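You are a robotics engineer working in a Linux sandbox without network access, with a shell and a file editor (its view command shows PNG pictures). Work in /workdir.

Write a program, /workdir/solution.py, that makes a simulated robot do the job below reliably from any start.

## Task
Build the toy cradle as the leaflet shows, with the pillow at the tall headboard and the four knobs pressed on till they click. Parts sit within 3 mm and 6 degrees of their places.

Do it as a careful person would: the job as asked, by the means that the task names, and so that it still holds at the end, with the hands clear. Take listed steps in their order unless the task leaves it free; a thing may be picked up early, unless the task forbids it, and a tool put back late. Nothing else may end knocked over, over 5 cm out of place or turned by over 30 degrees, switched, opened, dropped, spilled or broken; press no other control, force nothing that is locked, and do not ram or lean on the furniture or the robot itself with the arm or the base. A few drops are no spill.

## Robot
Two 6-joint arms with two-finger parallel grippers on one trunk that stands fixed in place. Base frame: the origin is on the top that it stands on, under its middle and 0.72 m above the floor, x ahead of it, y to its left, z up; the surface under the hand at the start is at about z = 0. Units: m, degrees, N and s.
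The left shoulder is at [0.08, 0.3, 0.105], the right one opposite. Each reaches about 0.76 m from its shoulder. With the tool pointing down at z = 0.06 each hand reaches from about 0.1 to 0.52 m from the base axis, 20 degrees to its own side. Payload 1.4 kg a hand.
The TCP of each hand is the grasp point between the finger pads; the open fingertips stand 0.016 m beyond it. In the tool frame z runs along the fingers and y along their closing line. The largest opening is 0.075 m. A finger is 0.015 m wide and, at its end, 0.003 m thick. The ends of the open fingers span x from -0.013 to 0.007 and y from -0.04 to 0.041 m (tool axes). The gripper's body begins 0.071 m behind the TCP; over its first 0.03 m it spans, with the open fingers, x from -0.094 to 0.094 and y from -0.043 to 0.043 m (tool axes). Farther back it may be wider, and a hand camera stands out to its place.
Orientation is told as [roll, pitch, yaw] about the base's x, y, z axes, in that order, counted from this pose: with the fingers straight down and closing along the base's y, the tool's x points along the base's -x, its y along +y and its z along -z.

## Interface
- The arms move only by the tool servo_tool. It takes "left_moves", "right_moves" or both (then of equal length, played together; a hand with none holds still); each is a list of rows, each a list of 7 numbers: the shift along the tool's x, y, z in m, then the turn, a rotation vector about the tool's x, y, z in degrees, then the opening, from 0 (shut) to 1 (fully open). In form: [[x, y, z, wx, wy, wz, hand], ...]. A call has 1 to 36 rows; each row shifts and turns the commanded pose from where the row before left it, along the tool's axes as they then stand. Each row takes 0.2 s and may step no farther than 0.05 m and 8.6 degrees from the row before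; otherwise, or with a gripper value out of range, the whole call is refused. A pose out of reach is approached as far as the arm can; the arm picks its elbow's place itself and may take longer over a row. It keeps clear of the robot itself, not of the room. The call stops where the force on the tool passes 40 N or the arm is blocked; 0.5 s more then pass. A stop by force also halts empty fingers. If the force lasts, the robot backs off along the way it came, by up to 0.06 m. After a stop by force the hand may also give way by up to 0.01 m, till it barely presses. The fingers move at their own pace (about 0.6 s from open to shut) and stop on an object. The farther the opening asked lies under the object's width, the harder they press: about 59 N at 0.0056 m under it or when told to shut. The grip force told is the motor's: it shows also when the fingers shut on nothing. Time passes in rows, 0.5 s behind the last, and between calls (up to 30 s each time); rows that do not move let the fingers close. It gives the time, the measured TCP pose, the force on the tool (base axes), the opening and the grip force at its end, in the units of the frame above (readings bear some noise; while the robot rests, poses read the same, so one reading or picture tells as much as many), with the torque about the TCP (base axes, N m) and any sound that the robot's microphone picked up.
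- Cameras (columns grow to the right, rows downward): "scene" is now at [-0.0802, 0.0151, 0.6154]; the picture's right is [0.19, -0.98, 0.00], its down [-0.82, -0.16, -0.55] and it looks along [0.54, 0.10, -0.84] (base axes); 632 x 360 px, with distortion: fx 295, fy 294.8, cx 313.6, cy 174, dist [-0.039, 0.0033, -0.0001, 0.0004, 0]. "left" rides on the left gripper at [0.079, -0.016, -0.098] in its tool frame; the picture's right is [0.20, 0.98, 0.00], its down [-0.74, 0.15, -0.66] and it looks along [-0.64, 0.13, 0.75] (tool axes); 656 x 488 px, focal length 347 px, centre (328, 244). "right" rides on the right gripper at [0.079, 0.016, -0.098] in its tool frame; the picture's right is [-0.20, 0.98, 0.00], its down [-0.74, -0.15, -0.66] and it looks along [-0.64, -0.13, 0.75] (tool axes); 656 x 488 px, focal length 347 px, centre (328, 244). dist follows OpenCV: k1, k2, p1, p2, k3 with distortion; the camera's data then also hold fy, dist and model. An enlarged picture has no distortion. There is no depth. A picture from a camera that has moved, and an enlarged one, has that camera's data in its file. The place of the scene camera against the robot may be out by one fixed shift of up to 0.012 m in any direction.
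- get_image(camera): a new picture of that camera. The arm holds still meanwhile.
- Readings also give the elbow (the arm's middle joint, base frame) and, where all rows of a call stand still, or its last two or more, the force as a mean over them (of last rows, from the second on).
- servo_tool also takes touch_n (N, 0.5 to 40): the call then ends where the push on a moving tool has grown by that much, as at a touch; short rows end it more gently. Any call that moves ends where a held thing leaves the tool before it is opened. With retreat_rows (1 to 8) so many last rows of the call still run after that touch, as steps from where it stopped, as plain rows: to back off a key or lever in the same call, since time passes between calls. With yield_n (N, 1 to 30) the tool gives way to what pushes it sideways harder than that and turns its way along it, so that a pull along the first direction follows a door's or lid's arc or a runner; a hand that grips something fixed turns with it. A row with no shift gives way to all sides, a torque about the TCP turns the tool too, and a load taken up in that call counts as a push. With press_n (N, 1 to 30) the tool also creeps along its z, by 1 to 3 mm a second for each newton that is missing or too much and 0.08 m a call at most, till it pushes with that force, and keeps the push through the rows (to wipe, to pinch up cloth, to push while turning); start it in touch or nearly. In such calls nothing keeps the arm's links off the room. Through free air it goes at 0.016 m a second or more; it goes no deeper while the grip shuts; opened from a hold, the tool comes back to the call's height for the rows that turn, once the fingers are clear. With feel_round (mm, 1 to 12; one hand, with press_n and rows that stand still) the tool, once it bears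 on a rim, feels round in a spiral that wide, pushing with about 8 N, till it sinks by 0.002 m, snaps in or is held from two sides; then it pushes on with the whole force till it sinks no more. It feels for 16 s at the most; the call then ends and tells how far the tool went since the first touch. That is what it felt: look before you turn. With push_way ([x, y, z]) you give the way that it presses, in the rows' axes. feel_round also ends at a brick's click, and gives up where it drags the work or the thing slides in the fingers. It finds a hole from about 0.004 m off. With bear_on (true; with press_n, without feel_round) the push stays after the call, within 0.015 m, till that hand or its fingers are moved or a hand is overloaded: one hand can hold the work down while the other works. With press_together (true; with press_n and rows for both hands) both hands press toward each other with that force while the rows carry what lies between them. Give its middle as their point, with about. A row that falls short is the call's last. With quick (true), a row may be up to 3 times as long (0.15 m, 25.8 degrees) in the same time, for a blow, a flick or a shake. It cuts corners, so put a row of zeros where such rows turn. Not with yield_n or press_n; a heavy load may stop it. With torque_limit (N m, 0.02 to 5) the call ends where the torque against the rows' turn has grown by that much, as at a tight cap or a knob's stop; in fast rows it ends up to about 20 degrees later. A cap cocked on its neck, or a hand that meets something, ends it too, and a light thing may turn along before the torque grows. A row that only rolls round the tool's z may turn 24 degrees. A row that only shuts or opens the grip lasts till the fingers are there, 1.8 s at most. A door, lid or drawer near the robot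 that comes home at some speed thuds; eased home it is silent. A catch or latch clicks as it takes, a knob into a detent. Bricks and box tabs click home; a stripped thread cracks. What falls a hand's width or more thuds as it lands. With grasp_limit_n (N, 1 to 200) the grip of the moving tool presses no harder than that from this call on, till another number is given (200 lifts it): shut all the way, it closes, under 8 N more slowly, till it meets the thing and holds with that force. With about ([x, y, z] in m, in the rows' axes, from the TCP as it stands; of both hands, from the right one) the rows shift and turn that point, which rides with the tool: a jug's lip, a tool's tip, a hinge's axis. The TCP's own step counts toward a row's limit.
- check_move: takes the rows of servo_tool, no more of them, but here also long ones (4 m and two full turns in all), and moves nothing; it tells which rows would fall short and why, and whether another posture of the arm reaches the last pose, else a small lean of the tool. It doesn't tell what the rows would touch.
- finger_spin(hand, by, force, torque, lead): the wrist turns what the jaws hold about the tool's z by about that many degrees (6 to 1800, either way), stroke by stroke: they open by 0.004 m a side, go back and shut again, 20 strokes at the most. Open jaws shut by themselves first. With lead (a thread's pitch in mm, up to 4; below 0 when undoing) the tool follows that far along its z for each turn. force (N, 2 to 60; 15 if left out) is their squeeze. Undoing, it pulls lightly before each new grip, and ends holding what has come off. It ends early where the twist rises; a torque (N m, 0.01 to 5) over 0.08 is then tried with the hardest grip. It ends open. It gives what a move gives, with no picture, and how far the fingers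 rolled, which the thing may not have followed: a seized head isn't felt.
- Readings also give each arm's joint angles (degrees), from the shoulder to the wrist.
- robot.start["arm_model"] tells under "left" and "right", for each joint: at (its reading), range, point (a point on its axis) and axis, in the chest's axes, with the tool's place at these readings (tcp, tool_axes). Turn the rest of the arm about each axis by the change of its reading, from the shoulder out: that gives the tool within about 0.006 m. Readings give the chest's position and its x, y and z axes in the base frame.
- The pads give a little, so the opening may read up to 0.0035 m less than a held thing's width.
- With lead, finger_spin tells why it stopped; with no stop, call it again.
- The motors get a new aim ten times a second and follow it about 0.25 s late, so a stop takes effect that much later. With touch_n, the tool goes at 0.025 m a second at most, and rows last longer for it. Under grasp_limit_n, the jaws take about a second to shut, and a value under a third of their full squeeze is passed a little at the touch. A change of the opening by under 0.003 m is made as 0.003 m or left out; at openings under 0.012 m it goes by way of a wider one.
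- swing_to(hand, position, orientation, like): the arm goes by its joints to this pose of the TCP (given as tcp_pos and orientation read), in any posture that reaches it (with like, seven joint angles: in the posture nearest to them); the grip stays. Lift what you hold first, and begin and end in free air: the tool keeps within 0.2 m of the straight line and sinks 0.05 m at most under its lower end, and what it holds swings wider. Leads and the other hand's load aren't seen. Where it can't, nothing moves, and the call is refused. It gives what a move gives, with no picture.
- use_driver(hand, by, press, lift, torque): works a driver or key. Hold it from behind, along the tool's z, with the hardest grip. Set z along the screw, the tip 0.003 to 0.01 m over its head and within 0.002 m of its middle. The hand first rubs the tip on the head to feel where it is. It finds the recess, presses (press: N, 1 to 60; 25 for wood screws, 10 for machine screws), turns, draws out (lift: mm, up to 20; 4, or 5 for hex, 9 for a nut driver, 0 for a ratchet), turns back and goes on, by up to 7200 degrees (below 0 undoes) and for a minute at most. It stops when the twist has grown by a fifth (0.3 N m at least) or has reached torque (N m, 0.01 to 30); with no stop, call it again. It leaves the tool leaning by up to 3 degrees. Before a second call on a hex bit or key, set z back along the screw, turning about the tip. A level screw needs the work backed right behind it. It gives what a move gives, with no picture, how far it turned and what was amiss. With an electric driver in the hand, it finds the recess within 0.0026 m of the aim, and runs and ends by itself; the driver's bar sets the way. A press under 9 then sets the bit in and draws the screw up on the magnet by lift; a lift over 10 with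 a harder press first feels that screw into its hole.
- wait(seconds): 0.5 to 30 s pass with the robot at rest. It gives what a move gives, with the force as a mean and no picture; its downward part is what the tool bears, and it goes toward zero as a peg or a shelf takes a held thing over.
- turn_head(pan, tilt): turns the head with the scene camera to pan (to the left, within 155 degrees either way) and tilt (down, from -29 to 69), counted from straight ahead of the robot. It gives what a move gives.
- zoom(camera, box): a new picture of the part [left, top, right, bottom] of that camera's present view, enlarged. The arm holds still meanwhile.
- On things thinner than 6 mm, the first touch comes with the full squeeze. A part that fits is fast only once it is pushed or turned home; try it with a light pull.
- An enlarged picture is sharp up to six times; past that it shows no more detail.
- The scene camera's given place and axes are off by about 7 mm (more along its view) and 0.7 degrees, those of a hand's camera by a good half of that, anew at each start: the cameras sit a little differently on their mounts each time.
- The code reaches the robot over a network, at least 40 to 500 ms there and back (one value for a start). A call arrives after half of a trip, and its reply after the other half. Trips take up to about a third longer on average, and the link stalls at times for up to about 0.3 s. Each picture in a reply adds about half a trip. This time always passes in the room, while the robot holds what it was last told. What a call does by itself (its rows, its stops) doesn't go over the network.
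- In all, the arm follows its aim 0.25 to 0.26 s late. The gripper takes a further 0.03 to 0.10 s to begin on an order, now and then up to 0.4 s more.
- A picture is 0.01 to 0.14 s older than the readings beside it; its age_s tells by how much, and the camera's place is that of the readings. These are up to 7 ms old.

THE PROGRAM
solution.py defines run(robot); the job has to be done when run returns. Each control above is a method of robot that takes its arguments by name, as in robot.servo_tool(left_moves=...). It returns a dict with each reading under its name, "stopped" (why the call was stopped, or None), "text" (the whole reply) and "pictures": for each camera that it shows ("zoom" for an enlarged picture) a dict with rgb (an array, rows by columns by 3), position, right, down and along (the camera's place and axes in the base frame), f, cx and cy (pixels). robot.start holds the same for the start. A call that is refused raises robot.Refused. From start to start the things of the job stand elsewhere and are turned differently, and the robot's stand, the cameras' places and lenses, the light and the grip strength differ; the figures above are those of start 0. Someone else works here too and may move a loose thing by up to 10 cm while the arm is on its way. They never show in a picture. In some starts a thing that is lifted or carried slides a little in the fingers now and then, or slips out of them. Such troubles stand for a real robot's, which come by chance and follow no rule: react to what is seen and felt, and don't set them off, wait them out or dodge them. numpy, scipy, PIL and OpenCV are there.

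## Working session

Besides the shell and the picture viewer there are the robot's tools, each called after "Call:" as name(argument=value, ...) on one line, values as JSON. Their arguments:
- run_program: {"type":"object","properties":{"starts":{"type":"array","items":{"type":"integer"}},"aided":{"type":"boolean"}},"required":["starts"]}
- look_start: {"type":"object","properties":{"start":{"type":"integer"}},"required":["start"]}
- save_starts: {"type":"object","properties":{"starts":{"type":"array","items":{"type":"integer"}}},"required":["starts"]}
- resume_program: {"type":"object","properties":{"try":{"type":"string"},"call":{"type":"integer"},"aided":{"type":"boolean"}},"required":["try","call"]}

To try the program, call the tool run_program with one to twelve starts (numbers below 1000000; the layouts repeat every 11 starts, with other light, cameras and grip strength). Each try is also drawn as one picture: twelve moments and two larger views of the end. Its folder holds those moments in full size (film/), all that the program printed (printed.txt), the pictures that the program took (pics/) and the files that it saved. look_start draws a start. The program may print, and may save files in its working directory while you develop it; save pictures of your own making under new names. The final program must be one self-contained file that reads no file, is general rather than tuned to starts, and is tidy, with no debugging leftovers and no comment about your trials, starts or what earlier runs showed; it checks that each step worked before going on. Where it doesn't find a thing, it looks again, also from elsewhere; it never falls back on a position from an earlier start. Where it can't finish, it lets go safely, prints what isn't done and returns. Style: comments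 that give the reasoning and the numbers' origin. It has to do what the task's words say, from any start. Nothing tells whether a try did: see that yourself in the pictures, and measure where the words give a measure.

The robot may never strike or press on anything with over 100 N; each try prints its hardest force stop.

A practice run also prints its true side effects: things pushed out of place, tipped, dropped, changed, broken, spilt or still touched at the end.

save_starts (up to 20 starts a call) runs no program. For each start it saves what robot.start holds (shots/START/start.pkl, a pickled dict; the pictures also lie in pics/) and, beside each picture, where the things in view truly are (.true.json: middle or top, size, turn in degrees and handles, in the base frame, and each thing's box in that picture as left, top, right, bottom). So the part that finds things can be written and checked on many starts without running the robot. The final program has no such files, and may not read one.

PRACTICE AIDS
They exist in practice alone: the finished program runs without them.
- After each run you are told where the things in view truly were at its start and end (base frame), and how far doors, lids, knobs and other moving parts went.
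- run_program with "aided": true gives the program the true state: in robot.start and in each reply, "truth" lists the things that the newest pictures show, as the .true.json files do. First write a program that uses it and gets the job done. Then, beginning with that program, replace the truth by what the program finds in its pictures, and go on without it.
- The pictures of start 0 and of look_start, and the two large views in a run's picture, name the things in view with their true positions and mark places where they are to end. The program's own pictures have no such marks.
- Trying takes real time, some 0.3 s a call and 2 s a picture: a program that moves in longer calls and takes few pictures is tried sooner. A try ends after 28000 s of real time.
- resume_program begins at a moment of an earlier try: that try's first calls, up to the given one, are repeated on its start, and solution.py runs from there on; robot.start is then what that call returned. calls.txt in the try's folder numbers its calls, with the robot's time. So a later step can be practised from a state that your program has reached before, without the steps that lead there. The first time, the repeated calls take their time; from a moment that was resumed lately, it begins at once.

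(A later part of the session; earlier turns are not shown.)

```bash
cd /workdir && grep -n 'thing.kind == "rail" and camera' -r src/ && ls dev/resume.txt 2>&1; sed -n 1,200p src/f_world.py
```

```text
src/f_world.py:100:        if thing.kind == "rail" and camera is self.scene:
ls: cannot access 'dev/resume.txt': No such file or directory
# ---------------------------------------------------------------- finding things and keeping track of them

# Where the boards and spindles stand in the holder, and how many of each part the leaflet lists.
IN_HOLDER = [("headboard", 71.2, 0), ("footboard", 21.1, 0),
             *[("spindle", x, y) for x in (-29, -75) for y in (-30, 30)]]
ON_TABLE = ["mattress", "rail", "rail", "knob", "knob", "knob", "knob"]
# How a fallen part may lie: its tilt, and which point of its axis is how high above the origin.
# A knob mostly rests on its side, but also on any facet of its head, with the hole up.
LYING = {kind: [shift(z=height * MM) @ frame(ry(tilt)) @ shift(z=-middle * MM) for tilt, middle, height in rests]
         for kind, rests in {"headboard": [(90, 40, 7)], "footboard": [(90, 32, 7)], "spindle": [(90, 33, 7.55)],
                             "knob": [(87, 12, 10), (120, 13, 11.5), (147, 13, 11.3), (180, 13, 11)]}.items()}
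# The 60 turns of an icosahedron; no attitude is farther than 45 degrees from one of them.
ANY_WAY_UP = Rotation.create_group("I").as_matrix()
# Doubts as (x, y, z in mm; about x, y, z in degrees).
IN_ITS_HOLE = spread(0.15, 0.15)
LET_GO = spread([0.6, 0.6, 2.5], [1.5, 1.5, 0.5])
ASKEW = spread([5, 5, 6], [8, 8, 5])
JUST_SPOTTED = spread([8, 8, 0.1], [0.05, 0.05, 5])
TUMBLED = spread([8, 8, 0.1], [0.05, 0.05, 15])
ROCKED = spread([0.5, 0.5, 0.5], [8, 8, 5])
LEANING = spread(12, 18)
NUDGED = spread([3, 3, 0], [0, 0, 2])
SHOVED = spread([15, 15, 0], [0, 0, 10])
SLID = spread([5, 0.3, 5], [1, 10, 1])
# How much of its outline and area must match before a thing counts as found. Many small pink things
# pass for a knob in part, and a leaflet is white against a pale wall.
PROOF = {"knob": 0.85, "leaflet": 0.5}
# The grid on the table in which things are sought.
PLAN_CELL = 0.003
PLAN = np.stack(np.mgrid[-0.02:0.76:PLAN_CELL, -0.75:0.75:PLAN_CELL], -1)


class World:
    """The robot's cameras and arms, and the things they have seen."""

    def __init__(self, robot):
        self.robot, self.belief, self.sought = robot, Belief(), []
        self.arms = [Arm(robot, hand, self.belief) for hand in SIDE]
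        self.told = np.eye(4)
        # Its place is told to be off by 7 mm, more along its view, and a fixed 12 mm at most, and by 0.7 degrees.
        self.scene = Camera(robot, "scene", self.belief, None, self.told, spread([9, 9, 18], 0.6))

    def turn_head(self, pan, tilt):
        """The camera's error turns along with it."""
        self.robot.turn_head(pan=pan, tilt=tilt)
        picture = self.robot.get_image(camera="scene")["pictures"]["scene"]
        axes = Rotation.from_matrix(np.array([picture["right"], picture["down"], picture["along"]]).T).as_matrix()
        told, self.told = self.told, frame(axes, picture["position"])
        self.belief.value[self.scene] = self.told @ inv(told) @ self.scene.local()
        self.scene.loosen(spread(2, 0.2))

    @property
    def things(self):
        return [thing for thing in self.sought if thing.known()]

    def of_kind(self, kind):
        return [thing for thing in self.things if thing.kind == kind]

    def family(self, thing):
        """A thing and the parts that have their proper places on it."""
        return [thing] + [other for other in self.sought
                          if other.parent is thing and (other.seat or thing.kind == "holder")]

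    def bodies(self, but=()):
        return [MAST] + [thing.body() for thing in self.things if thing not in but] + [
            body for arm in self.arms if arm not in but for body in arm.bodies()]

    def occluders(self, camera, but=()):
        """All that may hide something from a camera, which its own housing doesn't."""
        arm = camera.parent
        if not arm:
            return self.bodies(but)
        palm = Body(SHAPES["palm"][:1], arm.pose())
        return self.bodies([arm, *but]) + [palm] + ([] if arm in but else arm.bodies()[:2])

    def measure(self, shot, camera, thing, extra=None):
        """Fits a thing and what sits on it, or an arm's fingers, allowing for the `extra` doubt."""
        kept = self.belief.covariance.copy()
        if extra is not None:
            thing.loosen(extra)
        prior = self.belief.doubt(lambda: inv(camera.pose()) @ thing.pose(), camera.names() + thing.names())
        self.belief.covariance, shot.pose = kept, camera.pose()
        group = [thing] if thing in self.arms else self.family(thing)
        bodies = thing.bodies()[:2] if thing in self.arms else [member.body() for member in group]
        return Fit(shot, bodies, self.occluders(camera, group), thing.pose(), prior)

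    def accept(self, fit, camera, thing, extra=None):
        if extra is not None:
            thing.loosen(extra)
        self.belief.observe(lambda: inv(camera.pose()) @ thing.pose(), camera.names() + thing.names(), fit)

    def see(self, shot, camera, thing, extras=()):
        """Looks for a thing where it is expected, then with each of the wider doubts in turn.

        Returns how well it matches, 0 if it isn't there, or None if too little of it shows to tell.
        """
        best, chosen = self.measure(shot, camera, thing), None
        if len(best.marks) < thing.least_marks:
            return None
        if thing.kind == "rail" and camera is self.scene:
            best = self.count_holes(shot, thing, best)
        for extra in extras:
            if best.score() < 0.8 or best.surprise > 4:
                fit = self.measure(shot, camera, thing, extra)
                if fit.beats(best):
                    best, chosen = fit, extra
        if best.score() < 0.5 or best.fill() < 0.6:
            return 0.0
        self.accept(best, camera, thing, chosen)
        return best.score()

    def count_holes(self, shot, rail, fit):
        """Moves a rail along by one hole if it fits clearly better there, and gives the fit that holds.

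        A hand's camera looks along the rail and can't tell one hole from the next; the head's sees the ends.
        Two fits of the same rail differ by less than a tenth of their outline and 30 pixels.
        """
        local, pitch = rail.local(), (HOLE_X[1] - HOLE_X[0]) * MM
        for side in (-1, 1):
            self.belief.value[rail] = local @ shift(x=side * pitch)
            other = self.measure(shot, self.scene, rail)
            if other.support > 0.8 and other.balance() > 1.1 * max(fit.balance(), 50) + 30:
                return other
        self.belief.value[rail] = local
        return fit

    def close_up(self, camera, *things):
        points = np.vstack([member.body().corners() for thing in things for member in self.family(thing)])
        return camera.close_up(points, 0.02)

    def plan_view(self, shot, colour, height, but=()):
        """A colour's map as seen from above, at some height, without what known things hide."""
        pixels, depth = shot.project(np.dstack([PLAN, np.full(PLAN.shape[:2], height)]))
        image = shot.map(colour).copy()
        for body in self.bodies(but):
            for solid in body.solids:
                corners, ahead = shot.project(apply(body.pose, solid.corners))
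                if ahead.min() > 0.05:
                    cv2.fillConvexPoly(image, cv2.convexHull(corners.clip(-9999, 9999).round().astype(np.int32)), 0)
        return lookup(image, pixels) * shot.shows(pixels) * (depth > 0.02)

    def guesses(self, shot, bodies, tops=(), flatten=1, yaws=range(0, 360, 6), weight=1):
        """The level moves that take these bodies to where their colours stand out most, by their scores."""
        patches = {}
        for body in bodies:
            for solid in body.solids:
                if not solid.vague and not solid.detail():
                    patches.setdefault(solid.colour, []).append(apply(body.pose, solid.corners) * flatten)
        # From aslant above, a solid shows about where a slice at 0.7 of its height would.
        heights = {colour: np.mean([np.ptp(corners[:, 2]) * 0.7 + corners[:, 2].min() for corners in patch])
                   for colour, patch in patches.items()}
        views = {colour: weight * self.plan_view(shot, colour, heights[colour], tops) for colour in patches}
        table = self.plan_view(shot, TABLE, 0)
        half = 6 + int(np.linalg.norm(np.vstack(sum(patches.values(), []))[:, :2], axis=1).max() / PLAN_CELL)
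        best, best_yaw = np.full(table.shape, -1.0), np.zeros(table.shape)
        for yaw in yaws:
            masks = {colour: np.zeros((2 * half + 1,) * 2, np.uint8) for colour in patches}
            for colour, patch in patches.items():
                for corners in patch:
                    cells = ((corners @ rz(yaw).T)[:, 1::-1] / PLAN_CELL + half) * 16
                    cv2.fillConvexPoly(masks[colour], cv2.convexHull(cells.astype(np.int32)), 1, shift=4)
            whole = np.maximum.reduce(list(masks.values()))
            ring = cv2.dilate(whole, np.ones((9, 9))) - cv2.dilate(whole, np.ones((3, 3)))
            score = 0.3 * cv2.filter2D(table, -1, ring / ring.sum(dtype=np.float32))
            for colour, mask in masks.items():
                kernel = (mask / mask.sum() - ring / ring.sum()).astype(np.float32)
                score += cv2.filter2D(views[colour], -1, kernel) / len(masks)
            best_yaw[score > best] = yaw
            best = np.maximum(best, score)
        found = {}
        while len(found) < 6 and best.max() > 0.25:
            cell = np.unravel_index(best.argmax(), best.shape)
            found[best[cell]] = frame(rz(best_yaw[cell]), (*PLAN[cell], 0))
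            cv2.circle(best, (int(cell[1]), int(cell[0])), max(7, half // 3), -1, -1)
        return found

    def add(self, kind, parent=None, local=np.eye(4), sigma=JUST_SPOTTED):
        self.sought.append(Thing(self.belief, kind, parent, local, sigma))
        return self.sought[-1]

    def plausible(self, fit, thing):
        """Enough of a thing must show. It can't float, nor lie within the table or a known thing, but for its pegs."""
        seen = skin([Body([solid for solid in body.solids if not solid.detail()], body.pose) for body in fit.moved()])
        if len(fit.marks) < 20 or fit.exposed(seen) < (0.35 if thing.strayed else 0.15):
            return False
        # Only its share of the fitted move is the thing's; the rest is the camera's error.
        share = self.belief.doubt(thing.pose, [thing]) @ np.linalg.solve(fit.prior, fit.twist)
        points = apply(thing.pose() @ untwist(share) @ inv(fit.pose), seen)
        lowest = points[:, 2].min()
        gaps = {other: clearance(points, [other.body()], 0.02) for other in self.things if other is not thing}
        return lowest > -4 * MM and min([lowest, *gaps.values()]) < 12 * MM and all(
            gap >= (-3 if other.kind == thing.kind or other is thing.parent else -8) * MM
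            for other, gap in gaps.items())

    def confirm(self, camera, thing, places, shot=None):
        """Tries a thing at guessed places, each a (parent, poses near each other, doubts) with a close-up of its own.

        Later doubts must do better. A lost part could lie in many ways, so only a very good match ends the
        search for it.
        """
```

```bash
cd /workdir && sed -i 's/if thing.kind == "rail" and camera is self.scene:/if camera is self.scene and thing.kind == "rail":/' src/f_world.py && python3 build.py && cp solution.py tmp/solution_v17.py && rm -rf tmp/src_v17 && cp -r src tmp/src_v17 && awk 'length>120' solution.py | wc -l && wc -l solution.py && grep -n '\.see(' solution.py && diff tmp/solution_v15.py solution.py
```

```text
2261 lines
0
2261 solution.py
1656:                match = self.see(shot, camera, thing, doubts if (matches[k] or 0) < 0.85 else ())
1679:                self.see(shot, camera, known)
1717:            self.see(arm.camera.whole(), arm.camera, arm)
578a579,582
>     def balance(self):
>         """The pixels of outline that found an edge, less those that didn't."""
>         return self.marks.length * (2 * self.support - 1)
> 
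1086a1091,1092
>         if camera is self.scene and thing.kind == "rail":
>             best = self.count_holes(shot, thing, best)
1096a1103,1117
>     def count_holes(self, shot, rail, fit):
>         """Moves a rail along by one hole if it fits clearly better there, and gives the fit that holds.
> 
>         A hand's camera looks along the rail and can't tell one hole from the next; the head's sees the ends.
>         Two fits of the same rail differ by less than a tenth of their outline and 30 pixels.
>         """
>         local, pitch = rail.local(), (HOLE_X[1] - HOLE_X[0]) * MM
>         for side in (-1, 1):
>             self.belief.value[rail] = local @ shift(x=side * pitch)
>             other = self.measure(shot, self.scene, rail)
>             if other.support > 0.8 and other.balance() > 1.1 * max(fit.balance(), 50) + 30:
>                 return other
>         self.belief.value[rail] = local
>         return fit
> 
2031c2052
<         """A doubtful part gets a second look with the arm out of the way.
---
>         """A doubtful part gets a second look with the arm out of the way, and so does a rail, to show its ends.
2038c2059
<         if not seen or mattress or self.misfit(thing, seat) > 0.6:
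---
>         if not seen or thing.kind in ("rail", "mattress") or self.misfit(thing, seat) > 0.6:
```

Call:
run_program(starts=[89])

```text
start 89: the program ran to its end; ended at 1560 s after 686 calls; force stops 0; side effects: none; picture: runs/068_start89/film.png
truly, at the start (base frame, m): cradle floor middle [0.273, -0.191, 0.018], turned 0.0 degrees; headboard middle [0.206, 0.078, 0.054], turned -122.0 degrees; footboard middle [0.179, 0.036, 0.053], turned -122.0 degrees; spindle middle [0.127, 0.01, 0.048], turned -122.0 degrees; spindle middle [0.177, -0.023, 0.048], turned -122.0 degrees; spindle middle [0.102, -0.029, 0.048], turned -122.0 degrees; spindle middle [0.152, -0.061, 0.048], turned -122.0 degrees; cradle mattress middle [0.59, -0.474, 0.013], turned -7.0 degrees; cradle rail middle [0.415, -0.138, 0.005], turned 97.0 degrees; cradle rail middle [0.262, -0.396, 0.005], turned 9.0 degrees; cradle knob middle [0.337, -0.343, 0.012], turned -24.0 degrees; cradle knob middle [0.391, -0.42, 0.012], turned 62.0 degrees; cradle knob middle [0.306, -0.533, 0.012], turned 37.0 degrees; steel weight middle [0.388, 0.28, 0.025], turned -90.0 degrees; steel weight middle [0.388, 0.32, 0.025], turned -90.0 degrees; voice drum middle [0.388, 0.235, 0.025], turned -90.0 degrees
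truly, at the end (base frame, m): cradle floor middle [0.272, -0.191, 0.018], turned 0.0 degrees; headboard middle [0.188, -0.191, 0.074], turned 180.0 degrees; footboard middle [0.356, -0.191, 0.073], turned 180.0 degrees; spindle middle [0.3, -0.236, 0.068], turned 180.0 degrees; spindle middle [0.301, -0.146, 0.068], turned -165.0 degrees; spindle middle [0.244, -0.236, 0.068], turned -180.0 degrees; spindle middle [0.244, -0.146, 0.068], turned -150.0 degrees; cradle mattress middle [0.272, -0.191, 0.049], turned 0.0 degrees; cradle rail middle [0.272, -0.146, 0.107], turned 0.0 degrees; cradle rail middle [0.272, -0.236, 0.107], turned 0.0 degrees; cradle knob middle [0.188, -0.236, 0.124], turned -23.0 degrees; cradle knob middle [0.189, -0.146, 0.124], turned 134.0 degrees; cradle knob middle [0.356, -0.146, 0.124], turned 97.0 degrees; cradle knob middle [0.356, -0.236, 0.124], turned -35.0 degrees; doll head middle [0.228, 0.675, 0.03], turned -90.0 degrees; doll back middle [0.228, 0.775, 0.012], turned -90.0 degrees
The cradle is built.
```

```bash
cd /workdir && cmp solution.py tmp/solution_v17.py && echo same && ls runs | tail -3
```

```text
same
067_start87
067_start88
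068_start89
```

Call:
run_program(starts=[90,91,92,93,94])

```text
start 90: the program ran to its end; ended at 1874 s after 824 calls; force stops 0; side effects: none; picture: runs/069_start90/film.png
truly, at the start (base frame, m): cradle floor middle [0.254, 0.09, 0.018], turned 168.0 degrees; headboard middle [0.35, 0.382, 0.054], turned -117.0 degrees; footboard middle [0.327, 0.337, 0.053], turned -117.0 degrees; spindle middle [0.278, 0.306, 0.048], turned -117.0 degrees; spindle middle [0.332, 0.279, 0.048], turned -117.0 degrees; spindle middle [0.257, 0.265, 0.048], turned -117.0 degrees; spindle middle [0.311, 0.238, 0.048], turned -117.0 degrees; cradle mattress middle [0.555, -0.224, 0.013], turned -161.0 degrees; cradle rail middle [0.168, -0.132, 0.005], turned -132.0 degrees; cradle rail middle [0.273, -0.125, 0.005], turned -90.0 degrees; cradle knob middle [0.377, -0.121, 0.012], turned 40.0 degrees; cradle knob middle [0.385, -0.165, 0.012], turned -118.0 degrees; cradle knob middle [0.325, -0.151, 0.012], turned -126.0 degrees; cradle knob middle [0.352, -0.238, 0.012], turned 15.0 degrees; peg holder middle [0.318, 0.318, 0.008], turned -117.0 degrees; soother middle [0.388, 0.49, 0.015], turned -90.0 degrees
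truly, at the end (base frame, m): cradle floor middle [0.254, 0.09, 0.018], turned 168.0 degrees; headboard middle [0.336, 0.072, 0.074], turned 168.0 degrees; footboard middle [0.171, 0.107, 0.073], turned 168.0 degrees; spindle middle [0.236, 0.14, 0.068], turned -162.0 degrees; spindle middle [0.29, 0.128, 0.068], turned -147.0 degrees; spindle middle [0.217, 0.052, 0.068], turned -117.0 degrees; spindle middle [0.272, 0.04, 0.068], turned -162.0 degrees; cradle mattress middle [0.255, 0.091, 0.049], turned 168.0 degrees; cradle rail middle [0.244, 0.046, 0.107], turned -12.0 degrees; cradle rail middle [0.263, 0.134, 0.107], turned -12.0 degrees; cradle knob middle [0.345, 0.116, 0.124], turned 57.0 degrees; cradle knob middle [0.162, 0.063, 0.124], turned -56.0 degrees; cradle knob middle [0.326, 0.028, 0.124], turned -107.0 degrees; cradle knob middle [0.181, 0.152, 0.124], turned 74.0 degrees; right doll leg middle [0.22, 0.555, 0.016], turned -90.0 degrees; left doll leg middle [0.296, 0.555, 0.016], turned -90.0 degrees
The cradle is built.

start 91: the program ran to its end; ended at 1621 s after 665 calls; force stops 0; side effects: none; picture: runs/069_start91/film.png
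truly, at the start (base frame, m): cradle floor middle [0.26, 0.126, 0.018], turned -165.0 degrees; headboard middle [0.315, 0.417, 0.054], turned -111.0 degrees; footboard middle [0.297, 0.371, 0.053], turned -111.0 degrees; spindle middle [0.251, 0.335, 0.048], turned -111.0 degrees; spindle middle [0.307, 0.313, 0.048], turned -111.0 degrees; spindle middle [0.235, 0.292, 0.048], turned -111.0 degrees; spindle middle [0.291, 0.27, 0.048], turned -111.0 degrees; cradle mattress middle [0.528, -0.276, 0.013], turned -57.0 degrees; cradle rail middle [0.191, -0.129, 0.005], turned -114.0 degrees; cradle rail middle [0.453, -0.087, 0.005], turned -116.0 degrees; cradle knob middle [0.337, -0.108, 0.012], turned 158.0 degrees; cradle knob middle [0.336, -0.224, 0.012], turned -38.0 degrees; cradle knob middle [0.365, -0.164, 0.012], turned -60.0 degrees; cradle knob middle [0.292, -0.276, 0.012], turned 29.0 degrees; peg holder middle [0.29, 0.351, 0.008], turned -111.0 degrees; soother middle [0.438, 0.49, 0.015], turned -90.0 degrees
truly, at the end (base frame, m): cradle floor middle [0.26, 0.126, 0.018], turned -165.0 degrees; headboard middle [0.179, 0.104, 0.074], turned -165.0 degrees; footboard middle [0.341, 0.148, 0.073], turned -165.0 degrees; spindle middle [0.221, 0.163, 0.068], turned 150.0 degrees; spindle middle [0.299, 0.09, 0.068], turned -166.0 degrees; spindle middle [0.245, 0.075, 0.068], turned -105.0 degrees; spindle middle [0.275, 0.177, 0.068], turned -135.0 degrees; cradle mattress middle [0.261, 0.127, 0.049], turned 15.0 degrees; cradle rail middle [0.248, 0.169, 0.107], turned 15.0 degrees; cradle rail middle [0.271, 0.083, 0.107], turned -165.0 degrees; cradle knob middle [0.329, 0.191, 0.124], turned -158.0 degrees; cradle knob middle [0.353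, 0.105, 0.124], turned 7.0 degrees; cradle knob middle [0.167, 0.148, 0.124], turned -18.0 degrees; cradle knob middle [0.191, 0.061, 0.124], turned 103.0 degrees; right doll leg middle [0.27, 0.555, 0.016], turned -90.0 degrees; left doll leg middle [0.346, 0.555, 0.016], turned -90.0 degrees
The cradle is built.

start 92: the program ran to its end; ended at 1592 s after 722 calls; force stops 0; side effects: none; picture: runs/069_start92/film.png
truly, at the start (base frame, m): cradle floor middle [0.361, 0.079, 0.018], turned 6.0 degrees; headboard middle [0.365, 0.357, 0.054], turned -111.0 degrees; footboard middle [0.348, 0.311, 0.053], turned -111.0 degrees; spindle middle [0.302, 0.275, 0.048], turned -111.0 degrees; spindle middle [0.358, 0.253, 0.048], turned -111.0 degrees; spindle middle [0.285, 0.232, 0.048], turned -111.0 degrees; spindle middle [0.341, 0.21, 0.048], turned -111.0 degrees; cradle mattress middle [0.507, -0.267, 0.013], turned -6.0 degrees; cradle rail middle [0.188, 0.197, 0.005], turned 86.0 degrees; cradle rail middle [0.2, -0.13, 0.005], turned -31.0 degrees; cradle knob middle [0.338, -0.135, 0.012], turned -52.0 degrees; cradle knob middle [0.319, -0.177, 0.012], turned 21.0 degrees; cradle knob middle [0.386, -0.255, 0.012], turned 111.0 degrees; cradle knob middle [0.242, -0.3, 0.012], turned 84.0 degrees; peg holder middle [0.34, 0.291, 0.008], turned -111.0 degrees; soother middle [0.388, 0.49, 0.015], turned -90.0 degrees
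truly, at the end (base frame, m): cradle floor middle [0.361, 0.079, 0.018], turned 6.0 degrees; headboard middle [0.277, 0.071, 0.074], turned -174.0 degrees; footboard middle [0.444, 0.088, 0.073], turned -174.0 degrees; spindle middle [0.384, 0.127, 0.068], turned -129.0 degrees; spindle middle [0.328, 0.121, 0.068], turned -144.0 degrees; spindle middle [0.338, 0.032, 0.068], turned -129.0 degrees; spindle middle [0.393, 0.038, 0.068], turned -144.0 degrees; cradle mattress middle [0.361, 0.079, 0.049], turned 6.0 degrees; cradle rail middle [0.366, 0.035, 0.107], turned -174.0 degrees; cradle rail middle [0.356, 0.124, 0.107], turned 6.0 degrees; cradle knob middle [0.44, 0.133, 0.124], turned -14.0 degrees; cradle knob middle [0.449, 0.044, 0.124], turned 42.0 degrees; cradle knob middle [0.273, 0.115, 0.124], turned 177.0 degrees; cradle knob middle [0.282, 0.026, 0.124], turned -180.0 degrees; right doll leg middle [0.22, 0.555, 0.016], turned -90.0 degrees; left doll leg middle [0.296, 0.555, 0.016], turned -90.0 degrees
The cradle is built.

start 93: the program ran to its end; ended at 1802 s after 805 calls; force stops 0; side effects: none; picture: runs/069_start93/film.png
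truly, at the start (base frame, m): cradle floor middle [0.397, -0.28, 0.018], turned 0.0 degrees; headboard middle [0.299, 0.153, 0.054], turned -126.0 degrees; footboard middle [0.27, 0.112, 0.053], turned -126.0 degrees; spindle middle [0.216, 0.089, 0.048], turned -126.0 degrees; spindle middle [0.265, 0.054, 0.048], turned -126.0 degrees; spindle middle [0.19, 0.052, 0.048], turned -126.0 degrees; spindle middle [0.238, 0.017, 0.048], turned -126.0 degrees; cradle mattress middle [0.472, -0.543, 0.013], turned -21.0 degrees; cradle rail middle [0.316, -0.064, 0.005], turned 168.0 degrees; cradle rail middle [0.218, -0.304, 0.005], turned -70.0 degrees; cradle knob middle [0.359, -0.409, 0.012], turned 109.0 degrees; cradle knob middle [0.26, -0.464, 0.012], turned -87.0 degrees; cradle knob middle [0.341, -0.498, 0.012], turned 76.0 degrees; voice drum middle [0.438, 0.285, 0.025], turned -90.0 degrees; steel weight middle [0.438, 0.33, 0.025], turned -90.0 degrees; left doll leg middle [0.346, 0.305, 0.016], turned -90.0 degrees
truly, at the end (base frame, m): cradle floor middle [0.397, -0.28, 0.018], turned 0.0 degrees; headboard middle [0.313, -0.28, 0.074], turned 0.0 degrees; footboard middle [0.481, -0.28, 0.073], turned -180.0 degrees; spindle middle [0.369, -0.235, 0.068], turned -180.0 degrees; spindle middle [0.425, -0.235, 0.068], turned -180.0 degrees; spindle middle [0.369, -0.325, 0.068], turned 165.0 degrees; spindle middle [0.425, -0.325, 0.068], turned -180.0 degrees; cradle mattress middle [0.398, -0.279, 0.049], turned 0.0 degrees; cradle rail middle [0.397, -0.325, 0.107], turned -180.0 degrees; cradle rail middle [0.397, -0.235, 0.107], turned 0.0 degrees; cradle knob middle [0.481, -0.235, 0.124], turned 126.0 degrees; cradle knob middle [0.313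, -0.325, 0.124], turned -55.0 degrees; cradle knob middle [0.481, -0.325, 0.124], turned 110.0 degrees; cradle knob middle [0.313, -0.235, 0.124], turned 43.0 degrees; doll head middle [0.278, 0.725, 0.03], turned -90.0 degrees; doll back middle [0.278, 0.825, 0.012], turned -90.0 degrees
The cradle is built.

start 94: the program ran to its end; ended at 1884 s after 760 calls; force stops 0; side effects: none; picture: runs/069_start94/film.png
truly, at the start (base frame, m): cradle floor middle [0.308, 0.108, 0.018], turned -90.0 degrees; headboard middle [0.311, 0.393, 0.054], turned -118.0 degrees; footboard middle [0.287, 0.349, 0.053], turned -118.0 degrees; spindle middle [0.237, 0.319, 0.048], turned -118.0 degrees; spindle middle [0.291, 0.291, 0.048], turned -118.0 degrees; spindle middle [0.216, 0.278, 0.048], turned -118.0 degrees; spindle middle [0.269, 0.25, 0.048], turned -118.0 degrees; cradle mattress middle [0.522, -0.249, 0.013], turned -92.0 degrees; cradle rail middle [0.432, 0.037, 0.005], turned 78.0 degrees; cradle rail middle [0.161, -0.013, 0.005], turned -113.0 degrees; cradle knob middle [0.234, -0.12, 0.012], turned -142.0 degrees; cradle knob middle [0.363, -0.12, 0.012], turned 3.0 degrees; cradle knob middle [0.35, -0.246, 0.012], turned -61.0 degrees; cradle knob middle [0.169, -0.261, 0.012], turned -28.0 degrees; peg holder middle [0.278, 0.33, 0.008], turned -118.0 degrees; soother middle [0.388, 0.49, 0.015], turned -90.0 degrees
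truly, at the end (base frame, m): cradle floor middle [0.308, 0.108, 0.018], turned -90.0 degrees; headboard middle [0.308, 0.192, 0.074], turned -90.0 degrees; footboard middle [0.308, 0.024, 0.073], turned -90.0 degrees; spindle middle [0.263, 0.136, 0.068], turned -120.0 degrees; spindle middle [0.353, 0.135, 0.068], turned -135.0 degrees; spindle middle [0.263, 0.08, 0.068], turned 165.0 degrees; spindle middle [0.353, 0.08, 0.068], turned -150.0 degrees; cradle mattress middle [0.308, 0.107, 0.049], turned -90.0 degrees; cradle rail middle [0.263, 0.108, 0.107], turned 90.0 degrees; cradle rail middle [0.353, 0.108, 0.107], turned -90.0 degrees; cradle knob middle [0.353, 0.192, 0.124], turned -96.0 degrees; cradle knob middle [0.353, 0.024, 0.124], turned 17.0 degrees; cradle knob middle [0.263, 0.192, 0.124], turned -1.0 degrees; cradle knob middle [0.169, -0.317, 0.012], turned -26.0 degrees; right doll leg middle [0.22, 0.555, 0.016], turned -90.0 degrees; left doll leg middle [0.296, 0.555, 0.016], turned -90.0 degrees
Not done: knob not fitted; there is no way to bring the knob
```

```bash
cd /workdir; cat runs/069_start94/printed.txt; tail -25 runs/069_start94/calls.txt | cut -c1-200; grep -n "no way to bring" -r src; ls src; wc -l src/*
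```

```text
Not done: knob not fitted; there is no way to bring the knob
736 1862.1 s servo_tool
737 1866.0 s servo_tool
738 1866.2 s zoom
739 1868.5 s servo_tool
740 1869.6 s servo_tool
741 1870.9 s zoom
742 1873.2 s servo_tool
743 1874.4 s servo_tool
744 1875.7 s zoom
745 1878.0 s servo_tool
746 1879.1 s servo_tool
747 1880.2 s servo_tool
748 1880.4 s zoom
749 1880.7 s zoom
750 1881.0 s zoom
751 1881.3 s zoom
752 1881.6 s zoom
753 1881.9 s zoom
754 1882.2 s zoom
755 1882.5 s zoom
756 1882.8 s zoom
757 1883.3 s zoom
758 1883.6 s zoom
759 1883.9 s zoom
760 1884.2 s zoom
src/h_job.py:606:            raise DeadEnd("there is no way to bring the " + kind if spare else "no " + kind + " is to be seen")
a_base.py
b_shapes.py
c_sight.py
d_belief.py
e_arm.py
f_world.py
g_plan.py
h_job.py
   161 src/a_base.py
   205 src/b_shapes.py
   302 src/c_sight.py
   154 src/d_belief.py
   169 src/e_arm.py
   278 src/f_world.py
   296 src/g_plan.py
   696 src/h_job.py
  2261 total
```

View /workdir/runs/069_start94/film.png

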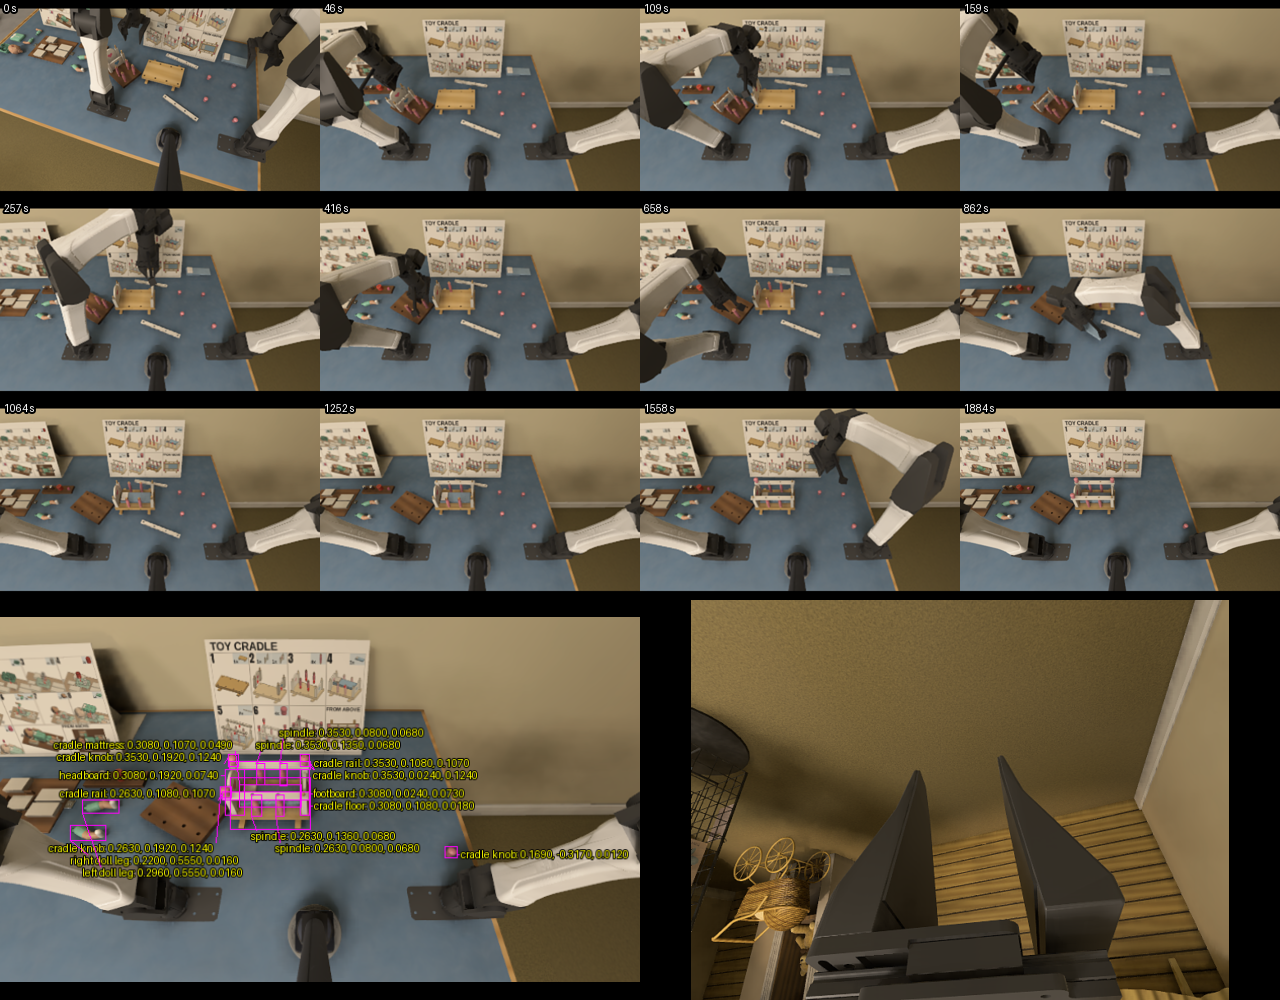

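```bash
cd /workdir && sed -n '/^class Builder/,$p' solution.py | head -5; grep -n '^class \|^def \|^    def ' solution.py | sed -n '95,220p'
```

```text
class Builder(Planner):
    def __init__(self, robot):
        super().__init__(robot)
        # Counts for the seat at hand: setbacks with the present grip, misses of the seat, strokes on the mattress.
        self.fumbles = self.misses = self.strokes = 0
759:class Thing(Placed):
766:    def __init__(self, belief, kind, parent, local, sigma):
771:    def known(self):
774:    def held(self):
777:    def colour(self):
780:    def lies(self):
783:    def pivot(self):
789:    def body(self):
793:class Camera(Placed):
794:    def __init__(self, robot, name, belief, parent, local, sigma):
799:    def whole(self):
805:    def zoom(self, low, high):
809:    def close_up(self, points, margin):
838:class Setback(Exception):
842:class DeadEnd(Setback):
846:class Arm(Placed):
853:    def __init__(self, robot, hand, belief):
862:    def reading(self, reply):
866:    def offsets(self, joints):
873:    def pose_at(self, joints):
876:    def pose(self):
879:    def aim(self, pose):
884:    def names(self):
887:    def pivot(self):
890:    def bodies(self):
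893:    def note(self, reply, slack):
903:    def rows(self, start, end):
915:    def play(self, commands, slack=spread(0.7, 0.1), **options):
927:    def glide(self, path, pace=90.0):
938:    def shake(self, joints, sizes):
944:    def settle(self, joints):
949:    def raised(self, joints, height):
954:    def lower(self, height):
967:    def wind_up(self, force):
973:    def relax(self):
976:    def open(self, opening):
980:    def shut(self, force):
1024:class World:
1027:    def __init__(self, robot):
1034:    def turn_head(self, pan, tilt):
1044:    def things(self):
1047:    def of_kind(self, kind):
1050:    def family(self, thing):
1055:    def bodies(self, but=()):
1059:    def occluders(self, camera, but=()):
1067:    def measure(self, shot, camera, thing, extra=None):
1078:    def accept(self, fit, camera, thing, extra=None):
1083:    def see(self, shot, camera, thing, extras=()):
1103:    def count_holes(self, shot, rail, fit):
1118:    def close_up(self, camera, *things):
1122:    def plan_view(self, shot, colour, height, but=()):
1133:    def guesses(self, shot, bodies, tops=(), flatten=1, yaws=range(0, 360, 6), weight=1):
1168:    def add(self, kind, parent=None, local=np.eye(4), sigma=JUST_SPOTTED):
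1172:    def plausible(self, fit, thing):
1186:    def confirm(self, camera, thing, places, shot=None):
1218:    def seek(self, camera, overview, thing):
1233:    def hideouts(self, overview, thing):
1272:class Grip:
1275:    def __init__(self, hold, width, cost, opening, force):
1279:    def from_above(self):
1282:    def holds(self, width):
1287:def grips(point, yaws, width, cost=0.0, room=18, force=FIRM):
1294:def steep_grips(point, yaws, width, room=18, tilts=(-80, -70, -60, -50, 55, 60, 70, 90, 110)):
1332:def ranked(options):
1337:def strain(arm, pose):
1354:def stooping(pose, opening):
1360:def nearness(gap, least, ample):
1365:def column(arm, pose, rise):
1376:def stance(arm, bearing, radius, height, tilt):
1382:class Station:
1385:    def __init__(self, planner, thing, pose, placing):
1397:    def options(self, arm, grip):
1404:    def bound(self, arm, grip):
1407:    def crowding(self, arm, grip, pose):
1423:    def best(self, arm, grip):
1437:    def ways(self, grips):
1442:class Move:
1445:    def __init__(self, source, target):
1457:class Planner(World):
1458:    def __init__(self, robot):
1462:    def wariness(self, arm, pose):
1468:    def part_points(self, but):
1471:    def obstacles(self, thing):
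1475:    def in_hand(self, arm):
1478:    def route(self, arm, goal):
1509:    def stroking(self, thing, pose, way):
1523:    def free_spots(self, kind, rest, overview):
1536:    def stopover(self, thing, ways, targets, overview):
1568:class Seat:
1569:    def __init__(self, kind, x, y, z):
1591:def key_points(kind):
1598:def differs(thing, before, now, mm, degrees):
1604:def as_held(thing):
1608:def lose(thing):
1616:class Builder(Planner):
1617:    def __init__(self, robot):
1634:    def travel(self, arm, goal):
1637:    def park(self, *arms):
1644:    def other(self, arm):
1647:    def look(self, cameras, things, matches=None):
1660:    def calibrate(self, arm, landmark):
1674:    def overview(self, camera):
1682:    def find(self, things):
1695:    def inspect(self, thing):
1713:    def survey(self):
1723:    def home_in(self, arm, goal, points, height, tolerance, look):
1740:    def descend(self, arm, pose, height):
1750:    def ascend(self, arm):
1757:    def approach(self, arm, pose, rise, landmark):
1772:    def seize(self, source, arm, grip):
1810:    def pick(self, source, arm, grip):
1815:    def grasp(self, arm, thing, grip, hold):
1831:    def check_hold(self, arm, thing):
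1839:    def carry(self, arm, thing, pose, landmark=None):
1848:    def release(self, arm, thing, parent, local, doubt):
1854:    def set_down(self, arm, thing, spot):
1873:    def put_aside(self, thing, targets=()):
1881:    def fit_in(self, arm, thing, seat):
1951:    def sink(self, arm, goal, height):
1964:    def press(self, arm, thing, seat, clicks):
1993:    def press_anew(self, thing, seat):
2005:    def stroke(self, thing, seat):
2041:    def misfit(self, thing, seat):
2047:    def allowance(self, thing):
2051:    def check_seat(self, arm, thing, seat):
2072:    def take(self, thing, seat):
```

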